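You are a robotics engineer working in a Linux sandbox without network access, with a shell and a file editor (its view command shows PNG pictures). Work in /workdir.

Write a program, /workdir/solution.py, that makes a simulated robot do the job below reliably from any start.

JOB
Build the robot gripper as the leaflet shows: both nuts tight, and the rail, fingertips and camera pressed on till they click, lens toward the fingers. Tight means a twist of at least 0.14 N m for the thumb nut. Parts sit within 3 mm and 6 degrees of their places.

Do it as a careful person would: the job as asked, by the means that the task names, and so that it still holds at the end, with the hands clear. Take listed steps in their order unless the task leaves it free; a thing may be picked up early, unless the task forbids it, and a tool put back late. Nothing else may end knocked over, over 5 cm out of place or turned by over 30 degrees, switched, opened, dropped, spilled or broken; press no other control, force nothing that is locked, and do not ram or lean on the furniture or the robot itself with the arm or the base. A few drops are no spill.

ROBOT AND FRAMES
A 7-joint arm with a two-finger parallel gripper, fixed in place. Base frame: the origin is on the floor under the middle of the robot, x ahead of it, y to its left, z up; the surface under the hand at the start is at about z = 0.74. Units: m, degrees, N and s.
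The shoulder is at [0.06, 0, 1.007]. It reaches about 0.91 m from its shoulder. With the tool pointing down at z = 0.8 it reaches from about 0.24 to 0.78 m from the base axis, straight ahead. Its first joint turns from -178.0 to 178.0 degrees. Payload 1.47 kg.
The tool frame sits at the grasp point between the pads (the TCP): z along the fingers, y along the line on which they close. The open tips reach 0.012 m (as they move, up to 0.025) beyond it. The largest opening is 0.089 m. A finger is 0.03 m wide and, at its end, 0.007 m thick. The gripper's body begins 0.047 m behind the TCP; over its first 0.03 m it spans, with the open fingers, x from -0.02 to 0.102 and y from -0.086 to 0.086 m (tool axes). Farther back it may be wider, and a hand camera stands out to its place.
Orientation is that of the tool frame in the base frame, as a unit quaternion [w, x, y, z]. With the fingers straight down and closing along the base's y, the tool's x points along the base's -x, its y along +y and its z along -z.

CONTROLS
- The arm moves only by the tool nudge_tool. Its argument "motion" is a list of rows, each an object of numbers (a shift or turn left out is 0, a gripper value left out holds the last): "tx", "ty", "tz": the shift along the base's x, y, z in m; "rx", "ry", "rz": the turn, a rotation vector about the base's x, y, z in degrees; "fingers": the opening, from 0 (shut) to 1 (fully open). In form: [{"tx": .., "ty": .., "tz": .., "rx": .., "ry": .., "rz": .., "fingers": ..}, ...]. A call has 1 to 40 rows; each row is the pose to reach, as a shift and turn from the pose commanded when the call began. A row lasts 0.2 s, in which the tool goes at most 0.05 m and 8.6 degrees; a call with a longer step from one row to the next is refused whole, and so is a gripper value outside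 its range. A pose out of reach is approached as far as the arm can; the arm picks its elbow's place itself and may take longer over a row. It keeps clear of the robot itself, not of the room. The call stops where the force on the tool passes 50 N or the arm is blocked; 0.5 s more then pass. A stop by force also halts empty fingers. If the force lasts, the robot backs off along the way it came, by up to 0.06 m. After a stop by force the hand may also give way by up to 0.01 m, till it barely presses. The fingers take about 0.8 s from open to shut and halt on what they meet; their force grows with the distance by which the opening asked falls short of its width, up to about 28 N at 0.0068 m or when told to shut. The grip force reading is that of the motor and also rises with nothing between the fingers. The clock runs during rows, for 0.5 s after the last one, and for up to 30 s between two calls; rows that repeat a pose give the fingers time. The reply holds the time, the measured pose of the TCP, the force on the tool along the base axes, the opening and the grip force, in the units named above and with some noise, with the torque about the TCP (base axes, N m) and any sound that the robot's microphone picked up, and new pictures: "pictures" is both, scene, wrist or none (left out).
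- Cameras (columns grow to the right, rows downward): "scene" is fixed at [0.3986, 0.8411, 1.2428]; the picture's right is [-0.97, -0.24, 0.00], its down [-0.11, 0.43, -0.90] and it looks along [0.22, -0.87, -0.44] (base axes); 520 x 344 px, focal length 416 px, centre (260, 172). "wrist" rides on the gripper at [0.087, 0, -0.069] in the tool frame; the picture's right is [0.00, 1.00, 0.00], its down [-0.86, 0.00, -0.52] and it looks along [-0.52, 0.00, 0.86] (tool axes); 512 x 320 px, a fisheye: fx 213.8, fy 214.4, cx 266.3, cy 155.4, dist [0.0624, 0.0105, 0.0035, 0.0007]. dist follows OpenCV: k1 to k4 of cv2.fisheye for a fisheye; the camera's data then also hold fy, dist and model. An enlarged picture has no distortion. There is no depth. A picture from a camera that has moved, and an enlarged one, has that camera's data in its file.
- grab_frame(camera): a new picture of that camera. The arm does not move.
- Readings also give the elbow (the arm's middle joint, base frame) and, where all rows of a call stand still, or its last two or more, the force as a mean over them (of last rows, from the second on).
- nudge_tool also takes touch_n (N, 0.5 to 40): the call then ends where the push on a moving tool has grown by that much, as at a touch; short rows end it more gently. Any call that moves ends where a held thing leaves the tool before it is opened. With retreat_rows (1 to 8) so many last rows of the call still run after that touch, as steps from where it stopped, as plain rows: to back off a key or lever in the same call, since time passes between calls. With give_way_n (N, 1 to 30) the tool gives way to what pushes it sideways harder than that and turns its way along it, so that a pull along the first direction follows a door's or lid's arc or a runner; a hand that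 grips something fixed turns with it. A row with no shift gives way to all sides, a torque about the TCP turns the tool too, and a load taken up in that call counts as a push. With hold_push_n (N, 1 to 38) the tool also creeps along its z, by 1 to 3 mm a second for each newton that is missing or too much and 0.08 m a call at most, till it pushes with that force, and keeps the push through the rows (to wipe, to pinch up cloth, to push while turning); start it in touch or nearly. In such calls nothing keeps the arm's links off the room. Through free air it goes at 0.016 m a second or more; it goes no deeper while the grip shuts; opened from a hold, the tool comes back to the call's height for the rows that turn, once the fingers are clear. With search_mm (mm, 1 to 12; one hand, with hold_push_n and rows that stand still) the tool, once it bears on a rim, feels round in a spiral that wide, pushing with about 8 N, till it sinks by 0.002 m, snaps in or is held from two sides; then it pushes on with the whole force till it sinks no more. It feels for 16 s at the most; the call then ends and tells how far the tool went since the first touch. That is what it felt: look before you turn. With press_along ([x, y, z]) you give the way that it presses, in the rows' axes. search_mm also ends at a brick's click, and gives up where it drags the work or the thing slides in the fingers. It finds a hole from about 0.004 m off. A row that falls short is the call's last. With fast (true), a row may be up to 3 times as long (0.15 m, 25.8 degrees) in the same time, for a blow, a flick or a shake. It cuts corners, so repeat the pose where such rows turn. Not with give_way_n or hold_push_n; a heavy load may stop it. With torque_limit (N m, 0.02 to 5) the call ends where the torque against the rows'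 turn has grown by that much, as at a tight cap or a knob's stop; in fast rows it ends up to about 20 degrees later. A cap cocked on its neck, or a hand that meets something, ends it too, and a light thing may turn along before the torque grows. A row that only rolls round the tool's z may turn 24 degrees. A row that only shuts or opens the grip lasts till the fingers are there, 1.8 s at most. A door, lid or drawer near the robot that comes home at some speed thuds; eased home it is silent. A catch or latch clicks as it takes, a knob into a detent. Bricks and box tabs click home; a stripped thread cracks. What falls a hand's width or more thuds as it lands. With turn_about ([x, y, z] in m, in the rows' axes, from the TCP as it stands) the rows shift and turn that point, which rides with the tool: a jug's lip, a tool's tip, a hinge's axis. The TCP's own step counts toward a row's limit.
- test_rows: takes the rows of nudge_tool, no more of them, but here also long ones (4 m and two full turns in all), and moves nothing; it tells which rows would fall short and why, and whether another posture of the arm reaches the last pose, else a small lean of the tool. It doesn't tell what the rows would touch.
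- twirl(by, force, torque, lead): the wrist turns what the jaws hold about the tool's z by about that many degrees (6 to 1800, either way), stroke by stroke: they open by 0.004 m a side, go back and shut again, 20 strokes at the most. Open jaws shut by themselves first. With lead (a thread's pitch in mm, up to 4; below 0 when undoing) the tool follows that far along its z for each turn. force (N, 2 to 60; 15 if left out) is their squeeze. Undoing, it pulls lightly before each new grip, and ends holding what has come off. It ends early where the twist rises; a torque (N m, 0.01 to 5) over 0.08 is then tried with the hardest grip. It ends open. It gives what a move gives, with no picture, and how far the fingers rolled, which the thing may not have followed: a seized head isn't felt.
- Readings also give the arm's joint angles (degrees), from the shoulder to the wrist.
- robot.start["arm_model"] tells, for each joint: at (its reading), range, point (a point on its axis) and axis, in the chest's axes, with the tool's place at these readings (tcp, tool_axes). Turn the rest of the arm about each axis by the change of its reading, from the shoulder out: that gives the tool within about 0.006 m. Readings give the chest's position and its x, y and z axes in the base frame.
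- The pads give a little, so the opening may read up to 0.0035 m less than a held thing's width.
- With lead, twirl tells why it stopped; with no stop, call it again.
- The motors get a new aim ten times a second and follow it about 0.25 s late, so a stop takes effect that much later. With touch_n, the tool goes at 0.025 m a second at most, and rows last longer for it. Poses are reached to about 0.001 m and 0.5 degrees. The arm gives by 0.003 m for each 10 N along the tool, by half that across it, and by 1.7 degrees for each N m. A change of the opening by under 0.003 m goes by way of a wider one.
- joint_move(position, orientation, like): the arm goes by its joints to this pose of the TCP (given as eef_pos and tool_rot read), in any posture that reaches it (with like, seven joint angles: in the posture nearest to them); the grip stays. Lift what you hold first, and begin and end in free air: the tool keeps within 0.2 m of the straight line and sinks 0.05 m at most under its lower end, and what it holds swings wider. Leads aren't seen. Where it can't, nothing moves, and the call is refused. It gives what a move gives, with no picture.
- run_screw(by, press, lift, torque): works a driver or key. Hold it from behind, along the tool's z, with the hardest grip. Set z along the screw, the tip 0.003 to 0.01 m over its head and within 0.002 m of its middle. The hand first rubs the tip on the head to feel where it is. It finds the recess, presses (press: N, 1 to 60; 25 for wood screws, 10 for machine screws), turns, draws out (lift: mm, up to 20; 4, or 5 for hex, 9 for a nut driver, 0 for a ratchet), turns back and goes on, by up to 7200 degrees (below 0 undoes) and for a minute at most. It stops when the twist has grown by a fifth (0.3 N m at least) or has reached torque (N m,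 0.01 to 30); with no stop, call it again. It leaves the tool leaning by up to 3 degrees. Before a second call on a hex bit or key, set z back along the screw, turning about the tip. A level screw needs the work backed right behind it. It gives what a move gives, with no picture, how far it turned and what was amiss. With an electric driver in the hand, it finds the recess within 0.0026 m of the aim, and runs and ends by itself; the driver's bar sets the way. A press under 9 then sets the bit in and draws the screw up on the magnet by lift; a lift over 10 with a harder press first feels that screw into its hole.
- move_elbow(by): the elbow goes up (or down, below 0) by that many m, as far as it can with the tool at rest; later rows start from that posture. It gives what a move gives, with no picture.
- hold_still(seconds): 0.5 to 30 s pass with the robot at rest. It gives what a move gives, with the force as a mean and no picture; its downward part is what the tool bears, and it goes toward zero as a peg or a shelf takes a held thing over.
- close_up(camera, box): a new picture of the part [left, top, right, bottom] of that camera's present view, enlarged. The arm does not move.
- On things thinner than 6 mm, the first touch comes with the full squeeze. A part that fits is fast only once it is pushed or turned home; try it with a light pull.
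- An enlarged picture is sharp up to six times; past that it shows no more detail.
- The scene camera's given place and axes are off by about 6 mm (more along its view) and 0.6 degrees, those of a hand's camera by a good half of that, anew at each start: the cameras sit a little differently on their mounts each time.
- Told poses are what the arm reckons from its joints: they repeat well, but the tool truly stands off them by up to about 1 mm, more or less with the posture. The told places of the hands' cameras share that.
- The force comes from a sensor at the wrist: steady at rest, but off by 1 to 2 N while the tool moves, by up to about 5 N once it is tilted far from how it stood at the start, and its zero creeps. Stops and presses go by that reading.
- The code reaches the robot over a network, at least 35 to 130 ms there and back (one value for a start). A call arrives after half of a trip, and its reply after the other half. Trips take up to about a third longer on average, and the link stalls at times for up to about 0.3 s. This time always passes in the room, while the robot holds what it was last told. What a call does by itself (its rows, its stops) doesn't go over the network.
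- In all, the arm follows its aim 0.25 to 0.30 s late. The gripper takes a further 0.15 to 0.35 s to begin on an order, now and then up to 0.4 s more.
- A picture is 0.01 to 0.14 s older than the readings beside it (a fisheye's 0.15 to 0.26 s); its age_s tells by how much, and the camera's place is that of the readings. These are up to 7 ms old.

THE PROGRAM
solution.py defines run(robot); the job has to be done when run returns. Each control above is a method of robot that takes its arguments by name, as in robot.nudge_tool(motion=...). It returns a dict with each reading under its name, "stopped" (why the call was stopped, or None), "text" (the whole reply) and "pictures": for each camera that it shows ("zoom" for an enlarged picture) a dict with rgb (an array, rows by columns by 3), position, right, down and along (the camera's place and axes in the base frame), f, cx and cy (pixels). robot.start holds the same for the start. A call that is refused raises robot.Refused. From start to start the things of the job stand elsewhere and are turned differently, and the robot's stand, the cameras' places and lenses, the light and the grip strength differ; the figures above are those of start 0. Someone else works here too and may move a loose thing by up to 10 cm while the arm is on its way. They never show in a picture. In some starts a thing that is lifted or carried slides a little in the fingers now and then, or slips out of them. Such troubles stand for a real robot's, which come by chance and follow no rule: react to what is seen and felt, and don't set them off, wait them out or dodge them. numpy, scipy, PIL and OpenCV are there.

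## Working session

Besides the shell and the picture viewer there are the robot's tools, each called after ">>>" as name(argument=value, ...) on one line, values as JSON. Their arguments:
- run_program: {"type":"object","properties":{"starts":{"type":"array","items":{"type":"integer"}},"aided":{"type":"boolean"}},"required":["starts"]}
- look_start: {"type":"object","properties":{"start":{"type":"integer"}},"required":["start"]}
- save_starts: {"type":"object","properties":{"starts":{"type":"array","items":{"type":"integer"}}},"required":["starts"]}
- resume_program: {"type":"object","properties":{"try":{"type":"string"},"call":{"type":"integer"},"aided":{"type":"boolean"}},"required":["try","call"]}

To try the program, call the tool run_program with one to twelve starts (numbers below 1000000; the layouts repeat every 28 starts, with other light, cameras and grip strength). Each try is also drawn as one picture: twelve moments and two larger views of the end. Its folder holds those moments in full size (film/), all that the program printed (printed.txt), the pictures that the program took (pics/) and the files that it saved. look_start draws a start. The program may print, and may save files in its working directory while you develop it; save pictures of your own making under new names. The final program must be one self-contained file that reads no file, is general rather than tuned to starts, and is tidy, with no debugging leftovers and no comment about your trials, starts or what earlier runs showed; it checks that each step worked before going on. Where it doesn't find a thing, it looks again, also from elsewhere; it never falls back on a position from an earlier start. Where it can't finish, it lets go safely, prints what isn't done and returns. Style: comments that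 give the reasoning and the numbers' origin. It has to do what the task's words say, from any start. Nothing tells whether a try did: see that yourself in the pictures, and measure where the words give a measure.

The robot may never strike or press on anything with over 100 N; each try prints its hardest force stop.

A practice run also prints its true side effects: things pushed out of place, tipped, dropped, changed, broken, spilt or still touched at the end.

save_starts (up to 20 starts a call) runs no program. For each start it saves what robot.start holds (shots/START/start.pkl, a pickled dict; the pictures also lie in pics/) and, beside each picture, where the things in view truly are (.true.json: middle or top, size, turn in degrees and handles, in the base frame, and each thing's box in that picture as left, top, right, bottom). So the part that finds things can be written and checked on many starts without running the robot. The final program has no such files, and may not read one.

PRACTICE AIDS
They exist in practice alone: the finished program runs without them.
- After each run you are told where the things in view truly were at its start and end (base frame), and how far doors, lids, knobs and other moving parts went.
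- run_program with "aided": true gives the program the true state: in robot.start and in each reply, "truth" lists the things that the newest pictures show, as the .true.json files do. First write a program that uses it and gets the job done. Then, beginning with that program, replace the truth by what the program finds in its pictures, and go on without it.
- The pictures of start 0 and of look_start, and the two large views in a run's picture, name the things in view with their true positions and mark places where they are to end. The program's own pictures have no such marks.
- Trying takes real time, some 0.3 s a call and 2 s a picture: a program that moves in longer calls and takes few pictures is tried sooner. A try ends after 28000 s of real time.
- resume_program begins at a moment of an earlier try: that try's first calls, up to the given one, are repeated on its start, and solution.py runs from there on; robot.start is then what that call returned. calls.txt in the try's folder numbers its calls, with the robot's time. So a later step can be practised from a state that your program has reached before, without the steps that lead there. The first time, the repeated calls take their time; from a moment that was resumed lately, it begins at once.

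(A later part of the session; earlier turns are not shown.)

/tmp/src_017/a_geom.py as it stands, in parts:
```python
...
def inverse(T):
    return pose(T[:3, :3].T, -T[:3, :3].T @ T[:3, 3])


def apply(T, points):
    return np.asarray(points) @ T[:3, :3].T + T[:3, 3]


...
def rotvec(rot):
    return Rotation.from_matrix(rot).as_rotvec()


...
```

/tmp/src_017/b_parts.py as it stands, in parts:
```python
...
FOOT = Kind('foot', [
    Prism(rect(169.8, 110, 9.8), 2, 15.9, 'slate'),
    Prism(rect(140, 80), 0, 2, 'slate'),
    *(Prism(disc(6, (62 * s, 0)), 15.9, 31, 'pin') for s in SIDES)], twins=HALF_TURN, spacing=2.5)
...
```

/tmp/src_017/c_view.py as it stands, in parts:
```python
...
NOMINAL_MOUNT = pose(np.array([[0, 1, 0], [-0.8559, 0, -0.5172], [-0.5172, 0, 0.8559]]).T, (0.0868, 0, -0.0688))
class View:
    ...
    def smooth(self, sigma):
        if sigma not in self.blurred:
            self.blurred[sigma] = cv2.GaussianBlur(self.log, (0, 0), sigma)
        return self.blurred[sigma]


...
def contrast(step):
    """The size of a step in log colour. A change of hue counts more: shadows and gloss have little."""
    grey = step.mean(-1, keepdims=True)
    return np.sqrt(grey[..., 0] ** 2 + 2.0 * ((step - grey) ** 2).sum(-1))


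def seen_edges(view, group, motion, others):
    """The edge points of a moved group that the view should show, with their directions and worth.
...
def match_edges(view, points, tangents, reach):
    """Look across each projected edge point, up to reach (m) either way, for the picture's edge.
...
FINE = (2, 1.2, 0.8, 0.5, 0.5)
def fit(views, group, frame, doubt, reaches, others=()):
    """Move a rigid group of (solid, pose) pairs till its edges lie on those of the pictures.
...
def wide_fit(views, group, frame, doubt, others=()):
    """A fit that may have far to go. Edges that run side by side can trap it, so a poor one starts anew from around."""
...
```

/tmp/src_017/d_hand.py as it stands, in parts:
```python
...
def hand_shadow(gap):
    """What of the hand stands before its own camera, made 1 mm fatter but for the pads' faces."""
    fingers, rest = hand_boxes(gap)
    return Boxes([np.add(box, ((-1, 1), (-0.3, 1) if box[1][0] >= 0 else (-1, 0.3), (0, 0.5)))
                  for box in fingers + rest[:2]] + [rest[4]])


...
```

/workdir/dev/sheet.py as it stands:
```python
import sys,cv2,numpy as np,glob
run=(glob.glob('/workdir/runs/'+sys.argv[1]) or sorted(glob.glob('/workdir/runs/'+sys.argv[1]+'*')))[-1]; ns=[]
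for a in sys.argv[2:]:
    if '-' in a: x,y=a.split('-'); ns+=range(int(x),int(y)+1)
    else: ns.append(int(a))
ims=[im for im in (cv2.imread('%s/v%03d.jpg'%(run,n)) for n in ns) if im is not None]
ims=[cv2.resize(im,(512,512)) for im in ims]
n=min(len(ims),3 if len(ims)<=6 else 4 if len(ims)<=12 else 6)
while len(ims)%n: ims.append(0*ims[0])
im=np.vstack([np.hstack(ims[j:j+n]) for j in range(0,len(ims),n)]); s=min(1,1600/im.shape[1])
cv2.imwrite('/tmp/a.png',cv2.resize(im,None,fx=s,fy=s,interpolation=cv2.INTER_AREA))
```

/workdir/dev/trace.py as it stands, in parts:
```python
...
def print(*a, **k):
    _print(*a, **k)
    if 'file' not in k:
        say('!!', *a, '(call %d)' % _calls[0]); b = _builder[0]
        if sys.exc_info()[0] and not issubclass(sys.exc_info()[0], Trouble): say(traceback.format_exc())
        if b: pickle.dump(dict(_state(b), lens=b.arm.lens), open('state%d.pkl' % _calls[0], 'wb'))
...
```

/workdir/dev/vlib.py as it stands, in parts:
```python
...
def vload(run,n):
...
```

View /tmp/a.png

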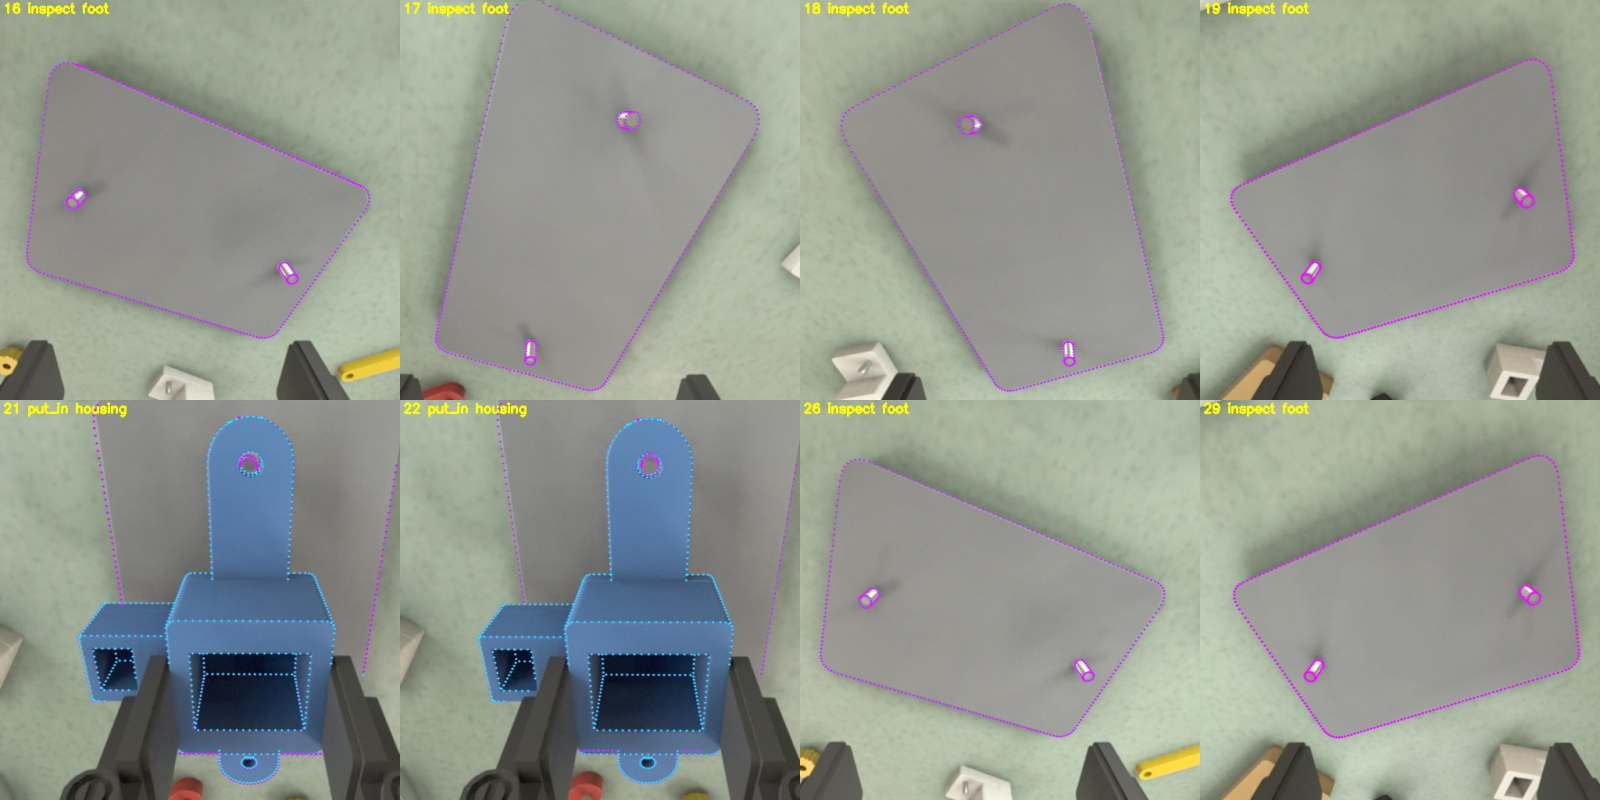

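```bash
cd /workdir/dev && cat vlib.py && cat > t_edge.py <<'EOF'
from vlib import *
run=sys.argv[1]
for n in map(int,sys.argv[2:]):
    v,d=vload(run,n)[:2]
    st=d['state']; foot=[t for t in st['things'] if t['kind']=='foot'][0]['pose']
    r=wide_fit([v],[(FOOT,foot)],foot,(3,3,.01,.01,.01,1),[(hand_shadow(d['gap']),v.tool)])
    p,t,w=seen_edges(v,[(FOOT,foot)],r.motion,[(hand_shadow(d['gap']),v.tool)])
    p=apply(r.motion,p); t=t@r.motion[:3,:3].T
    off,_,wt=match_edges(v,p,t,.5e-3)
    rng=np.random.default_rng(0); q=p+np.r_[rng.normal(0,.004,2),0]+(.006,.006,0)
    off2,_,wt2=match_edges(v,q,t,.5e-3)
    im=v.smooth(1.0); g=contrast(im[:,2:]-im[:,:-2])/2
    print(n,'f%.0f'%v.f,'share %.2f'%r.share,'wt',np.percentile(wt[w==1],[10,30,50,70,90]),'off',np.percentile(np.abs(off[w==1])*1e3,[30,50,70,90]),'rand wt',np.percentile(wt2,[50,70,90]),'grain',np.percentile(g,[30,50,70])*1e3)
EOF
python t_edge.py 017_start52 16 17 18 19 26; python t_edge.py 017_start32 18 25
```

```text
from scenes import *
def vload(run,n):
    d=pickle.load(open((glob.glob(f'/workdir/runs/{run}') or sorted(glob.glob(f'/workdir/runs/{run}*')))[-1]+'/v%03d.pkl'%n,'rb'))
    v=View(d['pic'],d['tcp'],d['mount']); v.gap=d['gap']; v.pic=d['pic']; v.stage=d['stage']; st=d['state']
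    th=[]
    for t in st['things']:
        x=Thing(KINDS[t['kind']],t['pose']); vars(x).update(t,kind=x.kind); th.append(x)
    held=th[st['held']] if st['held'] is not None else None
    if held: held.pose=v.tool@held.hold
    v.things,v.held,v.built,v.green=th,held,{n:th[k] for n,k in st['built'].items()},st['green']
    v.hand=(hand_shadow(v.gap),v.tool)
    return vTraceback (most recent call last):
  File "/workdir/dev/t_edge.py", line 4, in <module>
    v,d=vload(run,n)[:2]
        ~~~~~~~~~~~~^^^^
TypeError: 'View' object is not subscriptable
Traceback (most recent call last):
  File "/workdir/dev/t_edge.py", line 4, in <module>
    v,d=vload(run,n)[:2]
        ~~~~~~~~~~~~^^^^
TypeError: 'View' object is not subscriptable
```

```bash
cd /workdir/dev && sed -i 's/v,d=vload(run,n)\[:2\]/v=vload(run,n); d=dict(gap=v.gap)/; s/st=d\[.state.\]; foot=.*/foot=[t for t in v.things if t.kind is FOOT][0].pose/' t_edge.py && python t_edge.py 017_start52 16 17 18 19 26; python t_edge.py 017_start32 18 25
```

```text
16 f380 share 0.53 wt [0.63 1.   1.   1.   1.  ] off [0.13 0.46 0.8  0.93] rand wt [0.   0.   0.38] grain [2.42 3.38 4.98]
17 f423 share 0.51 wt [0.79 1.   1.   1.   1.  ] off [0.07 0.3  0.78 1.02] rand wt [0.   0.03 0.49] grain [2.2  3.05 4.44]
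18 f421 share 0.50 wt [0.77 1.   1.   1.   1.  ] off [0.14 0.35 0.7  0.94] rand wt [0.   0.01 0.44] grain [2.25 3.14 4.64]
19 f380 share 0.67 wt [0.97 1.   1.   1.   1.  ] off [0.18 0.33 0.56 1.02] rand wt [0.   0.04 0.3 ] grain [2.44 3.46 5.27]
26 f382 share 0.48 wt [0.28 1.   1.   1.   1.  ] off [0.13 0.49 0.78 1.07] rand wt [0.   0.   0.33] grain [2.26 3.18 4.81]
18 f444 share 0.75 wt [0.92 1.   1.   1.   1.  ] off [0.2  0.31 0.43 0.72] rand wt [0.07 0.2  0.43] grain [4.56 6.34 8.96]
25 f442 share 0.81 wt [0.94 1.   1.   1.   1.  ] off [0.19 0.26 0.36 0.6 ] rand wt [0.07 0.2  0.48] grain [4.41 6.15 8.8 ]
```

```bash
cd /workdir/dev && cat > t_edge.py <<'EOF'
from vlib import *
run=sys.argv[1]
for n in map(int,sys.argv[2:]):
    v=vload(run,n); foot=[t for t in v.things if t.kind is FOOT][0].pose
    r=wide_fit([v],[(FOOT,foot)],foot,(3,3,.01,.01,.01,1),[v.hand]); foot=r.motion@foot
    out=[]
    for doubt in ((3,3,4,.01,.01,1),(3,3,4,1,1,1)):
        r2=fit([v],[(FOOT,foot)],foot,doubt,(3,2,*FINE),[v.hand]); D=inverse(foot)@r2.motion@foot
        out+=['%.2f'%r2.share,np.round(D[:3,3]*1e3,1),np.round(np.degrees(rotvec(D[:3,:3])),1)]
    print(n,'share %.2f'%r.share,np.round(foot[:3,3]*1e3,1),*out)
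D=inverse(NOMINAL_MOUNT)@inverse(v.tool)@v.camera
print('mount',np.round(D[:3,3]*1e3,1),np.round(np.degrees(rotvec(D[:3,:3])),2))
EOF
python t_edge.py 017_start52 16 17 18 19 26 29; python t_edge.py 017_start32 18 25; cd ..; python dev/sheet.py 017_start52 1-4
```

```text
16 share 0.53 [574.5 304.9 740. ] 0.93 [-0.2 -0.  -1.3] [-0. -0. -0.] 0.93 [-0.3 -0.1 -1.4] [-0.1 -0.2 -0. ]
17 share 0.51 [574.5 305.3 740. ] 0.91 [ 0.2  0.1 -1.2] [ 0.  -0.  -0.1] 0.91 [ 0.2  0.1 -1.1] [ 0.2 -0.2 -0. ]
18 share 0.50 [574.2 305.  740. ] 0.92 [-0.1  0.1 -1.3] [ 0. -0. -0.] 0.91 [-0.2  0.  -1.3] [-0.1 -0.1 -0. ]
19 share 0.67 [574.3 305.2 740. ] 0.86 [-0.  0. -1.] [-0.  -0.  -0.1] 0.94 [-0.1 -0.1 -1.3] [-0.5 -0.4 -0.1]
26 share 0.48 [574.4 304.9 740. ] 0.91 [-0.4 -0.1 -1.3] [ 0.  -0.  -0.1] 0.90 [-0.5 -0.1 -1.4] [-0.  -0.1 -0. ]
29 share 0.66 [574.5 305.1 740. ] 0.88 [-0.1  0.1 -0.8] [-0. -0. -0.] 0.91 [-0.2 -0.1 -1.1] [-0.6 -0.3 -0. ]
mount [-0.5 -1.  -4.5] [-0.29 -0.22 -0.03]
18 share 0.75 [672.1  34.7 740. ] 0.90 [ 0. -0. -1.] [-0.  0. -0.] 0.89 [ 0. -0. -1.] [-0.  0. -0.]
25 share 0.81 [671.9  34.3 739.9] 0.91 [-0.  -0.  -0.9] [-0.  0. -0.] 0.91 [-0.  -0.  -0.9] [-0.  0. -0.]
mount [ 0.4  1.5 -5.5] [-0.25 -0.1  -0.28]
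```

View /tmp/a.png

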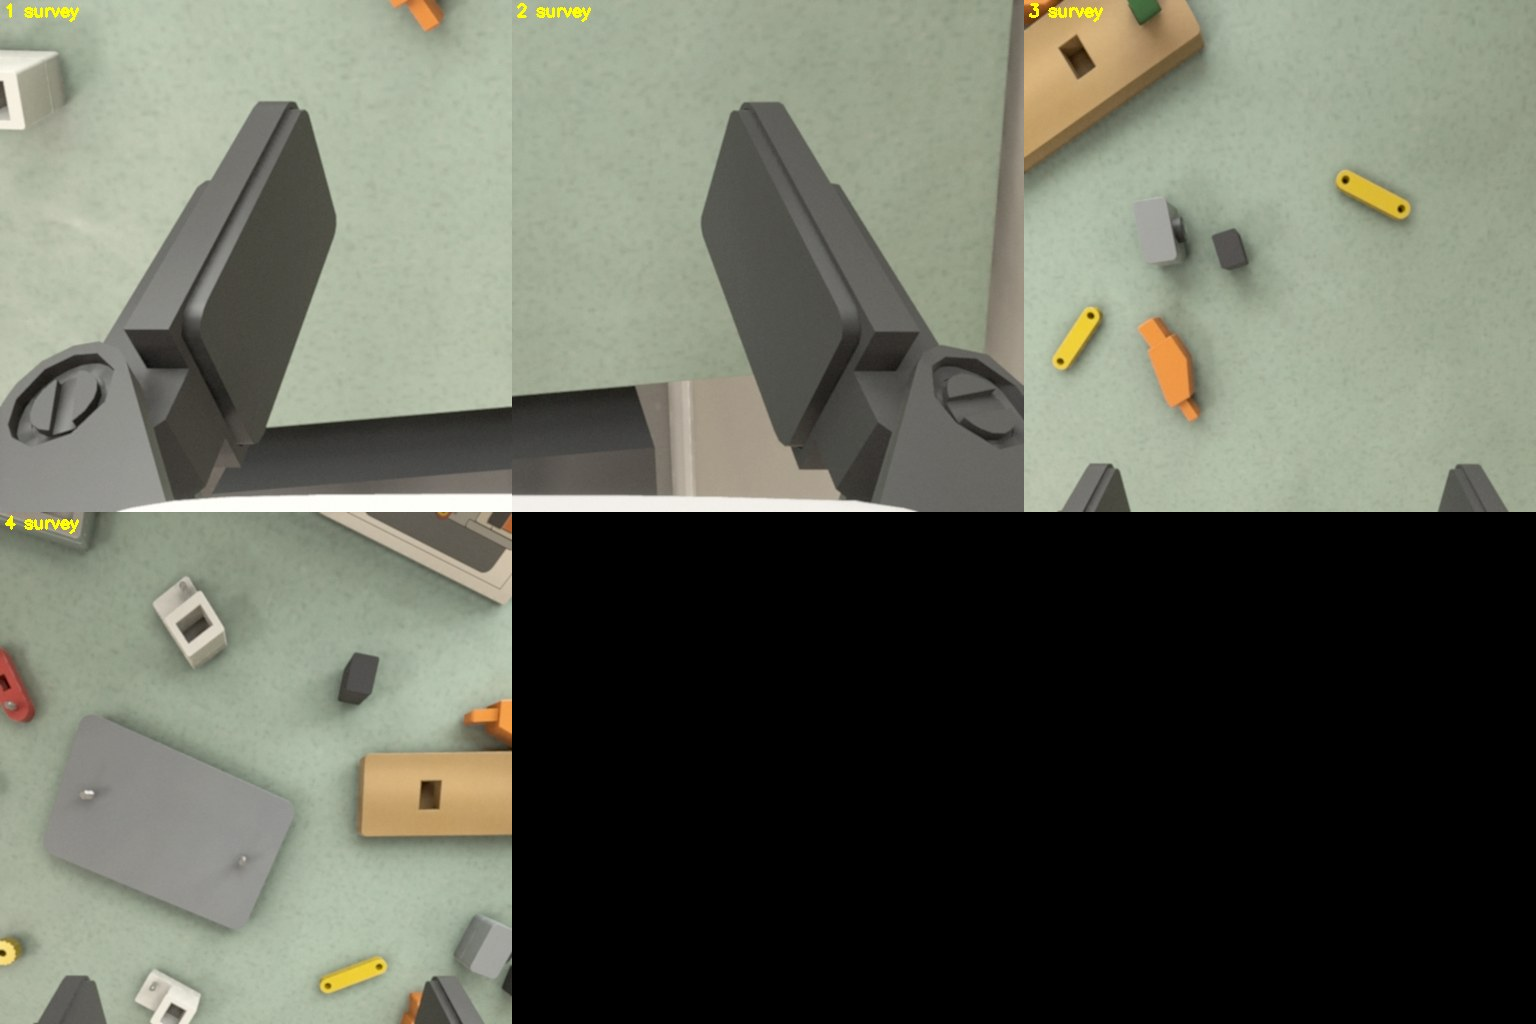

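```bash
cd /workdir && for d in runs/016_* runs/017_*; do echo "## $d"; awk '/^== /{on=($3=="nut")} on&&/take nut/{t=$0} on&&/touch_n=4.*STOP/{print "  ", $1, $(NF-8),$0}' $d/trace.txt | sed -E 's/.*went/went/' | head -3 ; grep -E "twirl" $d/trace.txt | sed -E 's/.*went/   tw went/; s/the twist at the wrist rose to the torque asked for/TIGHT/' | head -7 | cut -c1-150; done 2>&1 | head -130
```

```text
## runs/016_start0
went[ 0.4  0.6 -6.5] z795.2 F[-0.8  0.1  0.4] gap21.5 STOP row 7: touch
went[-0.4  0.1 -7.5] z795.0 F[-0.2  0.1  0.3] gap21.5 STOP row 8: touch
   tw went[-0.5  0.1 -1.6] z793.6 F[-0.1 -0.1  0.1] gap32.4 {'fingers rolled': 1070.0, 'strokes': 7}
   tw went[ 0.7  0.2 -1.8] z790.5 F[-0.1 -0.1 -0.2] gap32.4 {'fingers rolled': 900.0, 'strokes': 6}
   tw went[ 1.2  0.6 -1. ] z789.7 F[0.  0.1 0.1] gap32.4 STOP TIGHT {'fingers rolled': 206.0, 'strokes': 4}
   tw went[-0.8  0.  -4. ] z791.0 F[-0.1  0.  -0.2] gap32.4 {'fingers rolled': 1090.0, 'strokes': 7}
   tw went[ 1.9 -0.3 -2.2] z789.7 F[-0.2  0.2 -0.1] gap32.4 {'fingers rolled': 900.0, 'strokes': 6}
   tw went[ 0.  -0.6  0. ] z789.7 F[-0.1  0.2 -0.1] gap32.4 STOP TIGHT {'fingers rolled': 182.0, 'strokes': 4}
## runs/016_start11
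went[-0.1 -0.3 -7.2] z795.8 F[ 0.  -0.1  0.1] gap21.8 STOP row 7: touch
went[-0.3 -0.3 -6.8] z795.3 F[-0.4 -0.3  0.3] gap21.1 STOP row 8: touch
   tw went[ 1.2 -1.  -2.9] z792.9 F[-0.2  0.2  0.2] gap32.3 {'fingers rolled': 1090.0, 'strokes': 7}
   tw went[ 0.6 -0.1 -2.2] z790.7 F[0.1 0.4 0.3] gap32.3 {'fingers rolled': 900.0, 'strokes': 6}
   tw went[ 0.2 -0.6  0.2] z791.0 F[0.2 0.1 0.2] gap32.6 STOP TIGHT {'fingers rolled': 182.0, 'strokes': 4}
   tw went[ 0.8  0.3 -1.7] z793.6 F[0.1 0.1 0. ] gap32.3 {'fingers rolled': 1070.0, 'strokes': 7}
   tw went[ 1.3 -0.6 -1.6] z790.9 F[ 0.6 -0.1  0. ] gap32.3 {'fingers rolled': 900.0, 'strokes': 6}
   tw went[ 0.8 -0.7 -0.3] z789.5 F[ 0.5  0.2 -0.1] gap32.3 STOP TIGHT {'fingers rolled': 205.0, 'strokes': 4}
## runs/016_start2
went[ 0.3 -0.8 -7. ] z795.7 F[-0.4  0.  -0.3] gap21.6 STOP row 7: touch
went[-0.1  0.1 -6.9] z795.5 F[ 0.3  0.7 -0.1] gap21.1 STOP row 7: touch
   tw went[-0.1 -0.1 -1.8] z793.9 F[-0.1  0.4 -0.5] gap32.3 {'fingers rolled': 1080.0, 'strokes': 7}
   tw went[ 1.  -1.  -2.7] z789.9 F[-0.4  0.3  0.1] gap32.3 {'fingers rolled': 900.0, 'strokes': 6}
   tw went[ 1.7 -0.1 -0.5] z790.3 F[-0.1  0.1  0.1] gap32.3 STOP TIGHT {'fingers rolled': 182.0, 'strokes': 4}
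   tw went[ 1.1 -0.1 -1.5] z794.0 F[-0.1  0.5 -0.3] gap32.3 {'fingers rolled': 1080.0, 'strokes': 7}
   tw went[ 1.6 -0.4 -2.1] z790.4 F[-0.2  0.6 -0.4] gap32.3 {'fingers rolled': 900.0, 'strokes': 6}
   tw went[ 1.  -0.2 -0.1] z790.1 F[-0.3  0.6 -0.6] gap32.3 STOP TIGHT {'fingers rolled': 183.0, 'strokes': 4}
## runs/016_start26
went[-0.5  0.  -7.9] z794.8 F[ 0.5 -0.1 -2. ] gap21.6 STOP row 8: touch
went[-0.3  0.  -7.4] z795.7 F[-0.5  1.   0.2] gap21.1 STOP row 7: touch
   tw went[ 0.7 -0.4 -2.5] z792.3 F[0.  0.5 0.2] gap32.3 {'fingers rolled': 1080.0, 'strokes': 7}
   tw went[ 0.1 -0.4 -4.2] z788.2 F[0.2 0.6 0. ] gap32.3 {'fingers rolled': 900.0, 'strokes': 6}
   tw went[-0.2 -0.4  0. ] z790.1 F[0.3 0.7 0. ] gap32.3 STOP TIGHT {'fingers rolled': 172.0, 'strokes': 4}
   tw went[-1.5  0.2 -3.5] z792.2 F[0.2 0.4 0.1] gap32.3 {'fingers rolled': 1090.0, 'strokes': 7}
   tw went[-0.2 -1.  -2.6] z790.7 F[0.2 0.4 0. ] gap32.3 {'fingers rolled': 900.0, 'strokes': 6}
   tw went[-0.8  0.3 -3.2] z787.5 F[0.  0.4 0.2] gap32.3 STOP TIGHT {'fingers rolled': 182.0, 'strokes': 4}
## runs/016_start6
went[-0.2 -0.1 -7. ] z795.6 F[-0.6 -0.4  0.3] gap22.0 STOP row 7: touch
went[ 0.4  0.  -6.5] z795.7 F[-0.4  0.1 -0.2] gap21.2 STOP row 7: touch
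   tw went[-0.3 -1.4 -2.9] z792.7 F[-0.2 -0.1  0.1] gap33.7 {'fingers rolled': 1100.0, 'strokes': 7}
   tw went[ 0.9 -0.4 -2.5] z789.7 F[-0.3  0.   0.2] gap32.8 {'fingers rolled': 900.0, 'strokes': 6}
   tw went[ 0.9 -1.3 -0.6] z789.2 F[-0.5  0.3  0.4] gap32.8 STOP TIGHT {'fingers rolled': 184.0, 'strokes': 4}
   tw went[ 0.  -0.1 -2.9] z792.8 F[0.1 0.1 0.4] gap32.8 {'fingers rolled': 1060.0, 'strokes': 7}
   tw went[-0.1  1.5 -3. ] z789.9 F[-0.2  0.1  0.5] gap32.8 {'fingers rolled': 1070.0, 'strokes': 7}
   tw went[-0.2 -0.2 -0.5] z789.4 F[-0.5 -0.1  0.6] gap32.8 STOP TIGHT {'fingers rolled': 48.0, 'strokes': 2}
## runs/016_start8
went[-1.6  0.4 -7. ] z795.7 F[0.  0.1 0.3] gap21.6 STOP row 7: touch
went[-0.2  0.  -7.2] z795.9 F[-0.4  1.   0.3] gap22.0 STOP row 7: touch
   tw went[ 0.5  0.  -2.7] z793.0 F[-0.2 -0.1 -0.1] gap32.4 {'fingers rolled': 1090.0, 'strokes': 7}
   tw went[-0.2 -0.6 -2. ] z791.0 F[-0.2  0.2  0.2] gap32.4 {'fingers rolled': 900.0, 'strokes': 6}
   tw went[ 0.6 -0.6 -0.4] z789.6 F[-0.3  0.5  0.3] gap32.8 STOP TIGHT {'fingers rolled': 182.0, 'strokes': 4}
   tw went[-0.7 -0.4 -2.8] z793.1 F[0.2 0.3 0.2] gap32.8 {'fingers rolled': 1090.0, 'strokes': 7}
   tw went[ 1.6 -0.1 -1.2] z791.7 F[0.  0.4 0.2] gap32.8 {'fingers rolled': 900.0, 'strokes': 6}
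   tw went[ 1.3 -0.3 -0.4] z790.0 F[-0.3  0.   0.4] gap33.7 STOP TIGHT {'fingers rolled': 182.0, 'strokes': 4}
## runs/017_start29
went[ 0.2  0.3 -8.8] z795.4 F[-0.6  0.1 -0.5] gap21.6 STOP row 9: touch
went[ 0.   0.1 -9.1] z795.1 F[ 0.2 -0.2 -1.5] gap21.6 STOP row 9: touch
   tw went[ 1.3 -0.1 -2.8] z792.6 F[ 0.2 -0.3  0.1] gap33.5 {'fingers rolled': 1100.0, 'strokes': 7}
   tw went[ 1.  -0.4 -2.4] z789.0 F[ 0.1 -0.1  0.1] gap32.4 {'fingers rolled': 900.0, 'strokes': 6}
   tw went[ 0.  -0.3  0.2] z789.1 F[0.2 0.  0. ] gap32.4 STOP TIGHT {'fingers rolled': 133.0, 'strokes': 3}
   tw went[ 0.3  0.3 -2.8] z792.3 F[ 0.4 -0.2 -0.1] gap32.4 {'fingers rolled': 1050.0, 'strokes': 7}
   tw went[-0.6  0.2 -2.8] z789.5 F[ 0.2 -0.3 -0.1] gap32.4 {'fingers rolled': 900.0, 'strokes': 6}
   tw went[ 0.1  0.  -1.7] z787.8 F[ 0.2  0.  -0.1] gap32.4 STOP TIGHT {'fingers rolled': 207.0, 'strokes': 4}
## runs/017_start32
went[ 0.9  0.  -7.8] z797.5 F[ 0.4 -0.1  0.6] gap22.0 STOP row 11: touch
went[-0.4 -0.5 -9.6] z795.6 F[ 0.1 -0.1  0.2] gap21.2 STOP row 10: touch
went[ -0.6   0.  -10.7] z795.5 F[-1.7  0.1 -0.4] gap21.2 STOP row 10: touch
   tw went[-0.7  1.1 -3.4] z794.1 F[0.1 0.1 0.6] gap0.0 STOP the grip shut on nothing {'fingers rolled': 180.0, 'strokes': 2}
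   tw went[0.1 0.2 0. ] z795.2 F[ 0.2 -0.4  0. ] gap0.0 STOP the jaws are shut, and hold nothing {'fingers rolled': 0.0, 'strokes': 0}
## runs/017_start33
went[ -0.4   0.2 -10.9] z794.6 F[ 0.1 -0.2  0.2] gap21.1 STOP row 10: touch
went[ 0.3  0.1 -9.8] z795.4 F[-0.3  0.   0.1] gap21.1 STOP row 9: touch
went[ 0.2  0.1 -9.5] z795.2 F[-0.6 -0.1  0.6] gap22.1 STOP row 9: touch
   tw went[ 0.4  0.6 -3.4] z792.0 F[-0.1 -0.3  0.3] gap33.3 {'fingers rolled': 1060.0, 'strokes': 7}
   tw went[ 1.1  0.1 -1.8] z790.2 F[ 0.3 -0.1 -0.1] gap32.3 {'fingers rolled': 900.0, 'strokes': 6}
   tw went[ 0.9  0.4 -0.2] z789.8 F[0.2 0.1 0.1] gap32.3 STOP TIGHT {'fingers rolled': 207.0, 'strokes': 4}
   tw went[-0.4 -0.3 -3. ] z792.2 F[0.  0.4 0.3] gap33.7 {'fingers rolled': 1100.0, 'strokes': 7}
   tw went[ 0.8 -1.  -3.5] z788.7 F[ 0.3 -0.1  0.2] gap32.3 {'fingers rolled': 900.0, 'strokes': 6}
   tw went[-0.2 -0.4 -0.5] z789.5 F[0.6 0.5 0.3] gap32.3 STOP TIGHT {'fingers rolled': 183.0, 'strokes': 4}
## runs/017_start35
went[-0.8 -1.1 -9.4] z795.5 F[-0.4 -0.7  0.7] gap21.6 STOP row 9: touch
went[-0.7  0.2 -9.4] z795.7 F[-0.6 -0.7  0.2] gap21.6 STOP row 9: touch
   tw went[-0.8 -0.3 -2.5] z793.0 F[ 0.4 -0.1  0.3] gap33.6 {'fingers rolled': 1090.0, 'strokes': 7}
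   tw went[ 0.3 -1.2 -1.7] z790.2 F[-0.3 -0.2  0.5] gap32.7 {'fingers rolled': 1080.0, 'strokes': 7}
   tw went[ 2.  -0.4  1.3] z790.4 F[-0.1 -0.3  0.1] gap33.3 {'fingers rolled': 420.0, 'strokes': 8}
   tw went[-0.1 -0.1  0.5] z790.1 F[-0.2 -0.1  0.1] gap33.9 {'fingers rolled': 701.0, 'strokes': 6}
   tw went[ 0.7 -0.7  0.3] z789.1 F[-0.1 -0.3  0.2] gap33.6 STOP TIGHT {'fingers rolled': 195.0, 'strokes': 5}
   tw went[-0.7 -0.4 -1.8] z793.9 F[-0.3  0.   0. ] gap33.6 {'fingers rolled': 1100.0, 'strokes': 7}
   tw went[ 0.4 -0.3 -2.6] z789.1 F[-0.2  0.4  0.3] gap32.4 {'fingers rolled': 900.0, 'strokes': 6}
## runs/017_start39
went[-0.7 -0.2 -9.5] z795.5 F[-0.7 -0.3  0.2] gap21.2 STOP row 9: touch
went[-0.2 -0.1 -9.4] z794.7 F[-0.3  0.  -1.2] gap22.0 STOP row 9: touch
   tw went[ 0.6 -0.3 -2.9] z792.6 F[-0.1  0.  -0.2] gap32.4 {'fingers rolled': 1090.0, 'strokes': 7}
   tw went[ 1.1 -0.2 -1.5] z791.0 F[ 0.2 -0.4 -0.1] gap32.4 {'fingers rolled': 900.0, 'strokes': 6}
   tw went[ 1.8 -0.6 -0.3] z789.4 F[ 0.3  0.1 -0.5] gap32.4 STOP TIGHT {'fingers rolled': 183.0, 'strokes': 4}
   tw went[ 0.2 -0.5 -4.1] z790.6 F[-0.3 -0.1 -0.2] gap32.8 {'fingers rolled': 1100.0, 'strokes': 7}
   tw went[-0.7 -0.7 -3.7] z788.6 F[-0.5  0.3  0. ] gap32.8 {'fingers rolled': 900.0, 'strokes': 6}
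   tw went[-0.9  0.3 -1.7] z787.9 F[-0.4 -0.2 -0.3] gap33.2 STOP TIGHT {'fingers rolled': 183.0, 'strokes': 4}
## runs/017_start48
went[-0.5 -0.2 -8.8] z795.8 F[-0.2 -0.6 -0.8] gap22.1 STOP row 9: touch
went[-0.3  0.  -8.5] z795.3 F[-0.2  0.6  0.4] gap21.2 STOP row 9: touch
   tw went[-0.8 -0.1 -2.6] z793.2 F[0.  0.5 0.5] gap33.6 {'fingers rolled': 1100.0, 'strokes': 7}
   tw went[ 0.3 -0.6 -1.8] z791.4 F[-0.2  0.6  0.6] gap32.8 {'fingers rolled': 900.0, 'strokes': 6}
   tw went[ 0.9 -0.7 -0.6] z789.8 F[-0.2  0.4  0.8] gap32.8 STOP TIGHT {'fingers rolled': 182.0, 'strokes': 4}
   tw went[ 0.2  0.3 -3. ] z792.3 F[-0.5  0.5  0.5] gap32.8 {'fingers rolled': 1100.0, 'strokes': 7}
   tw went[ 2.1 -0.7 -2.2] z790.4 F[0.  0.1 0.5] gap32.8 {'fingers rolled': 900.0, 'strokes': 6}
   tw went[ 0.8 -0.1 -0.8] z789.5 F[-0.3 -0.1  0.6] gap32.8 STOP TIGHT {'fingers rolled': 190.0, 'strokes': 6}
## runs/017_start51
went[ -0.1  -0.6 -10. ] z794.7 F[-0.2  0.1  0.2] gap21.6 STOP row 9: touch
went[-0.1 -0.6 -9.7] z796.1 F[-0.3 -0.1  0.5] gap21.1 STOP row 10: touch
   tw went[ 0.3 -0.6 -3.9] z790.8 F[0.  0.3 0.1] gap32.3 {'fingers rolled': 1090.0, 'strokes': 7}
   tw went[ 0.9 -0.8 -2.2] z790.0 F[0.  0.2 0.3] gap32.3 {'fingers rolled': 900.0, 'strokes': 6}
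   tw went[ 0.9 -0.7 -0.1] z789.8 F[-0.2  0.2  0.2] gap32.3 STOP TIGHT {'fingers rolled': 134.0, 'strokes': 3}
   tw went[-1.  -0.3 -4.2] z791.9 F[-0.1 -0.2  0.5] gap32.3 {'fingers rolled': 1090.0, 'strokes': 7}
   tw went[ 1.5 -0.2 -1.6] z792.8 F[ 0.1 -0.1  0.3] gap32.3 {'fingers rolled': 900.0, 'strokes': 6}
   tw went[ 0.3 -0.8 -0.3] z790.9 F[-0.1  0.4  0.2] gap32.3 STOP TIGHT {'fingers rolled': 183.0, 'strokes': 4}
## runs/017_start52
```

```bash
cd /workdir && sed -n "$(grep -n '== post' runs/017_start39/trace.txt | head -1 | cut -d: -f1),\$p" runs/017_start39/trace.txt | grep -v "^  fit\|build:" | cut -c1-170 | head -120; python dev/sheet.py 017_start39 76-95
```

```text
== post  try 0 (call 284) cpu 149
 take post cost12.9 w16 lean30 tcp[ -0.   -17.21  49.94]
!! At the post: there is no free way for the hand. (call 284)
 inspect all
  #285 t971 12r d[ 40.7 -46.   32.9] f1.00  -> went[ 41.3 -45.7  32.5] z981.8 F[-0.1  0.1  0.1] gap88.8
== post  try 1 (call 286) cpu 151
 take post cost13.4 w16 lean35 tcp[  0.   -19.08  37.61]
!! At the post: there is no free way for the hand. (call 286)
 inspect all
  #287 t974 1r d[-0.6 -0.8  0.1] f1.00  -> went[-0.8 -0.5  0.6] z982.4 F[-0.1  0.2 -0.1] gap88.8
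== post  try 2 (call 288) cpu 153
 take post cost13.5 w16 lean25 tcp[ -0.   -11.93  81.88]
  #289 t980 19r d[ -44.1 -382.7 -161. ] f0.28  -> went[ -44.7 -383.1 -160.9] z821.5 F[ 0.4 -0.2 -0.4] gap24.8
  wide v81 post: share 0.93 n176 d[ 0.9 -1.2 -0. ] r[ 0.  -0.  -0.2]
  #291 t984 14r d[ -8.   21.1 -49.8] touch_n=4 -> went[ -7.1  21.4 -49.6] z771.9 F[ 0.5  0.4 -0.9] gap24.8
  #292 t986 1r d[0. 0. 0.] f0.00  -> went[-0.1 -0.1  0.1] z772.0 F[ 0.6  0.  -0.5] gap16.0
 set_down  
  #293 t987 move_elbow by=0.2 -> went[-0.3  0.2 -0.1] z771.9 F[ 0.5 -0.5 -0.3] gap16.0 {'out of reach, approached as far as the arm can': 'row 1'}
     j [-45.0, 51.7, -4.5, 71.4, 13.5, 81.0, 19.0] [0.12, 0.09, 0.05]
  #294 t993 27r d[ 55.1 309.   63.8]  -> went[ 54.8 308.8  63. ] z834.9 F[ 1.1  0.1 -0.3] gap16.0
  wide v82 post: share 0.47 n63 d[-0.4  0.   0.4] r[0.1 0.1 0. ]
!! At the post: the post does not sit in the fingers as it should. (call 295)
 put_aside 
 set_down 
  #296 t994 move_elbow by=0.2 -> went[0.6 0.1 0.6] z835.5 F[ 1.1  0.1 -0.6] gap16.0 {'out of reach, approached as far as the arm can': 'row 1'}
     j [-61.4, 26.2, 32.2, 122.4, 49.0, 59.3, -136.1] [0.03, 0.07, 0.15]
  #297 t999 22r d[-77.2 -73.9 -49.5]  -> went[-77.7 -74.4 -49.3] z786.2 F[ 0.5  0.2 -1. ] gap16.0
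  wide v83 post: share 0.48 n64 d[-0.6  0.   0.5] r[0.1 0.1 0. ]
!! While setting a part down: the post does not sit in the fingers as it should. (call 298)
 set_down 
  #299 t1000 1r d[ 0.1  0.1 -0. ]  -> went[0.  0.1 0. ] z786.2 F[ 0.5  0.3 -1. ] gap16.0
  #300 t1002 7r d[  0.1   0.1 -11. ] touch_n=3 -> went[  0.7   0.3 -11.7] z774.5 F[ 0.3  0.3 -0.5] gap16.0
  #301 t1004 19r d[ -0.    0.  -10.9] touch_n=2 -> went[ 0.1  0.1 -2.6] z771.9 F[ 0.5  0.3 -0.3] gap16.0 STOP row 7: touch
  #302 t1006 1r d[0. 0. 0.] f0.28  -> went[-0.1  0.  -0.1] z771.8 F[ 0.1  0.4 -0.6] gap24.8
  #303 t1007 3r d[13.  -7.3 31.6]  -> went[13.2 -7.4 32. ] z803.8 F[ 0.3  0.6 -0.5] gap24.8
  #304 t1009 9r d[-126.3   41.   174.5] f1.00  -> went[-127.2   41.1  173.8] z977.6 F[0.1 0.  0.4] gap88.8
  detect(1 scans): new ['post r0.39 z747 up[-0.  -1.   0.2]']; missing []
 inspect all
  #306 t1013 13r d[187.8  92.7   4.3] f1.00  -> went[188.6  93.1   5. ] z982.6 F[-0.1  0.1 -0.1] gap88.8
== post  try 3 (call 307) cpu 156
 take post cost14.1 w16 lean30 tcp[ -0.   -10.53  91.15]
  #308 t1018 14r d[ -42.6 -144.3 -163.1] f0.28  -> went[ -43.1 -145.2 -163.1] z819.5 F[ 0.6  0.3 -0.2] gap24.4
  wide v86 post: share 0.75 n143 d[ 0.2 -0.5 -0. ] r[ 0. -0. -0.]
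  wide v86 post: share 0.51 n84 d[-5.1 -0.4  0. ] r[-0.   0.  -0.1]
  wide v86 post: share 0.51 n49 d[ 5.9 -0.4 -0. ] r[-0.   0.   1.2]
  wide v86 post: share 0.29 n51 d[ 4.1  0.7 -0. ] r[ 0.   0.  -1.2]
  #310 t1022 14r d[-24.   13.3 -47.6] touch_n=4 -> went[-23.7  14.  -47.8] z771.7 F[ 0.3  0.4 -0.8] gap24.4
  #311 t1023 1r d[0. 0. 0.] f0.00  -> went[-0.1 -0.2  0.1] z771.8 F[ 0.4  0.5 -0.9] gap16.0
 set_down  
  #312 t1029 23r d[69.6 80.6 73.1]  -> went[69.6 80.9 72.6] z844.4 F[ 1.2  0.  -0.7] gap16.0
  wide v87 post: share 0.44 n61 d[-0.  -0.   0.1] r[0.  0.1 0.3]
!! At the post: the post does not sit in the fingers as it should. (call 313)
 put_aside 
 set_down 
  #314 t1034 22r d[-69.4 -80.7 -58.9]  -> went[-69.1 -80.9 -58.3] z786.1 F[ 0.4  0.2 -0.8] gap16.0
  wide v88 post: share 0.43 n60 d[-0.3  0.   0.4] r[0.  0.1 0.2]
!! While setting a part down: the post does not sit in the fingers as it should. (call 315)
 set_down 
  #316 t1035 1r d[-0.1 -0.  -0.1]  -> went[-0.1  0.  -0.1] z786.0 F[ 0.5  0.4 -0.9] gap16.0
  #317 t1037 7r d[ -0.1  -0.  -11.1] touch_n=3 -> went[ -0.2   0.2 -11.3] z774.7 F[ 0.4  0.5 -0.7] gap16.0
  #318 t1039 19r d[ -0.   -0.1 -11. ] touch_n=2 -> went[-0.3  0.1 -3. ] z771.7 F[ 0.2  0.7 -0.4] gap16.0 STOP row 7: touch
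  #319 t1040 1r d[0. 0. 0.] f0.28  -> went[ 0.1 -0.1  0. ] z771.7 F[ 0.2  0.7 -0.5] gap24.8
  #320 t1041 3r d[15.2 -9.  30.3]  -> went[14.7 -9.8 31. ] z802.7 F[ 0.2  0.1 -1. ] gap24.8
  #321 t1044 9r d[-136.    47.2  175.9] f1.00  -> went[-135.6   47.4  175.6] z978.3 F[-0.6  0.   0. ] gap88.8
  detect(1 scans): new ['post r0.39 z747 up[-0.  -1.   0.2]']; missing []
 inspect all
  #323 t1048 13r d[187.6  93.1   4.1] f1.00  -> went[187.5  93.8   4.3] z982.6 F[-0.2  0.3  0.1] gap88.8
== post  try 4 (call 324) cpu 159
 take post cost14.4 w16 lean25 tcp[ -0.   -24.62  45.41]
  #325 t1053 14r d[ -87.5 -118.3 -154.7] f0.28  -> went[ -87.1 -118.9 -155.1] z827.5 F[ 0.4  0.4 -0.1] gap25.2
  wide v91 post: share 1.00 n191 d[ 0.4 -0.2 -0. ] r[ 0.  -0.  -0.2]
  wide v91 post: share 0.54 n93 d[-7.8 -0.1 -0. ] r[ 0.  -0.  -0.2]
  wide v91 post: share 0.46 n78 d[ 2.9 -0.2 -0. ] r[-0.   0.   1.2]
  wide v91 post: share 0.36 n69 d[5.7 0.7 0. ] r[-0.  -0.  -0.9]
  #327 t1057 14r d[-20.1  11.6 -49.7] touch_n=4 -> went[-20.3  12.5 -49.9] z777.6 F[ 0.   0.4 -0.8] gap25.2
  #328 t1058 1r d[0. 0. 0.] f0.00  -> went[ 0.5 -1.2  0. ] z777.6 F[-0.3  0.5 -0.7] gap16.0
 set_down  
  #329 t1063 23r d[105.9  43.1  22.1]  -> went[105.1  43.4  22.5] z800.1 F[ 0.9  0.3 -0.6] gap16.0
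  wide v92 post: share 0.85 n126 d[ 0.4 -0.   0.4] r[-0.   0.1  0.1]
  #331 t1065 6r d[ -0.1  -0.3 -11.4] touch_n=3 -> went[  0.2  -0.1 -11.5] z788.6 F[ 1.   0.5 -0.5] gap16.0
  #332 t1067 19r d[  0.  -0. -11.] touch_n=2 -> went[ 0.4 -0.2 -2.1] z786.5 F[ 1.1  0.2 -0.2] gap16.0 STOP row 7: touch
  #333 t1071 20r d[2.9 8.  1. ] touch_n=2 -> went[1.7 5.  0.7] z787.2 F[ 1.  -0.7 -1.1] gap16.0 STOP row 18: touch
  #334 t1073 11r d[ 0.  0. -5.] touch_n=2 -> went[-0.1  0.  -0.8] z786.4 F[ 1.   0.  -0.2] gap16.0 STOP row 5: touch
  #335 t1074 1r d[0. 0. 0.] f0.28  -> went[0.  0.1 0. ] z786.4 F[ 1.2  0.  -0.5] gap25.2
  #336 t1075 3r d[ -9.8 -26.8  20.2]  -> went[-10.3 -26.5  19.8] z806.2 F[ 0.6  0.5 -0.3] gap25.2
== post  try 5 (call 336) cpu 161
 take post cost-1.1 w16 lean0 tcp[-0.   10.5  95.19]
  #337 t1080 11r d[21.6 59.5 83.4] f0.28  -> went[22.  59.3 83.1] z889.3 F[-0.5  0.   0.1] gap25.2
  wide v93 post: share 0.72 n118 d[-0.5 -0.4  0. ] r[-0.   0.6 -0.2]
  wide v93 post: share 0.50 n48 d[-11.5  -0.3  -0. ] r[-0.1 10.6 -0.3]
  wide v93 post: share 0.49 n67 d[ 0.9 -0.3 -0. ] r[0.3 4.9 3.6]
  wide v93 post: share 0.43 n68 d[ 2.4  0.2 -0. ] r[0.8 4.7 3. ]
  #339 t1084 14r d[  0.4  -0.1 -54.9] touch_n=4 -> went[  0.2   0.1 -54.2] z835.1 F[-0.6  0.  -0.1] gap25.2
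  #340 t1086 1r d[0. 0. 0.] f0.00  -> went[ 0.1  0.  -0.2] z834.9 F[-0.4  0.2  0.1] gap16.0
  #341 t1088 7r d[-0.   0.1 18.9] touch_n=15 -> went[-0.4  0.2 19.6] z854.5 F[ 0.   0.2 -0.2] gap16.0
 put_in post 
  #342 t1090 9r d[ 17.4 106.1  30. ]  -> went[ 17.3 105.7  29.3] z883.8 F[-0.4  0.2 -0.3] gap16.0
  wide v94 post: share 0.95 n140 d[ 0.2 -0.  -0.3] r[-0.3  0.3 -0. ]
  #344 t1091 1r d[-0.2  0.  -4. ]  -> went[ 0.5  0.5 -3.8] z880.0 F[ 0.1  0.3 -0.4] gap16.0
  #345 t1094 22r d[ -0.1  -0.1 -27. ] touch_n=4 -> went[ 0.  -0.2 -6.4] z873.6 F[-0.5  0.5  0.3] gap16.0 STOP row 8: touch
  #346 t1097 3r d[0. 0. 0.] hold_push_n=9 search_mm=3 -> went[  0.6  -0.1 -16.8] z856.8 F[-0.7  0.2  0.1] gap16.0 STOP row 3: it sank and bears again, or is held from two
  #347 t1098 1r d[0. 0. 0.] f0.28  -> went[ 0.   0.1 -0.1] z856.7 F[-0.3  0.3 -0.3] gap24.8
  #348 t1099 3r d[ 0.6  0.4 34.9]  -> went[ 0.5  0.  34.5] z891.2 F[0.1 0.2 0. ] gap24.8
 inspect post
== camera  try 0 (call 349) cpu 165
 take camera cost1.0 w42 lean0 tcp[-0.   -0.   33.92]
  #350 t1104 16r d[ -46.1 -285.4  -62.7] f0.57  -> went[ -45.7 -284.8  -62.5] z828.7 F[ 0.1  0.4 -0.4] gap50.8
  wide v96 camera: share 0.99 n159 d[-0.2 -0.6 -0. ] r[-0.  -0.  -0.2]
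  #352 t1107 14r d[  0.3  -0.6 -55. ] touch_n=4 -> went[  0.7  -0.8 -55.2] z773.5 F[-0.6  0.3 -0.3] gap50.8
  #353 t1109 1r d[0. 0. 0.] f0.00  -> went[-0.5 -0.3  0.2] z773.7 F[-0.2  0.4 -0.2] gap42.0
 put_in camera 
  #354 t1114 17r d[ 44.7 288.1 124.7]  -> went[ 44.8 288.6 124.2] z897.9 F[-0.2  0.2 -0.5] gap42.0
  wide v97 camera: share 0.97 n144 d[-0.5  0.1  0.8] r[-0.1 -0.7  0.3]
  #356 t1115 2r d[ 0.9  0.5 -3.8]  -> went[ 1.   0.  -3.1] z894.8 F[-0.1  0.1 -0.2] gap42.0
  #357 t1118 17r d[ -0.    0.1 -21.1] touch_n=4 -> went[ -0.1   1.7 -17.4] z877.4 F[-0.3  1.6  0.9] gap42.0 STOP row 17: touch {'heard': 'snap'}
  #358 t1120 1r d[0. 0. 0.] f0.57  -> went[ 0.5 -1.3  0.1] z877.5 F[-0.3  0.4 -0.4] gap51.2
  #359 t1121 3r d[ 0.5 -0.3 35.1]  -> went[-0.6  0.  36. ] z913.5 F[ 0.   0.1 -0.4] gap51.2
 inspect camera
 inspect all
  #361 t1127 23r d[-31.6 -83.   69.4] f1.00  -> went[-30.9 -83.7  68.6] z982.1 F[ 0.  -0.1 -0.5] gap88.8
```

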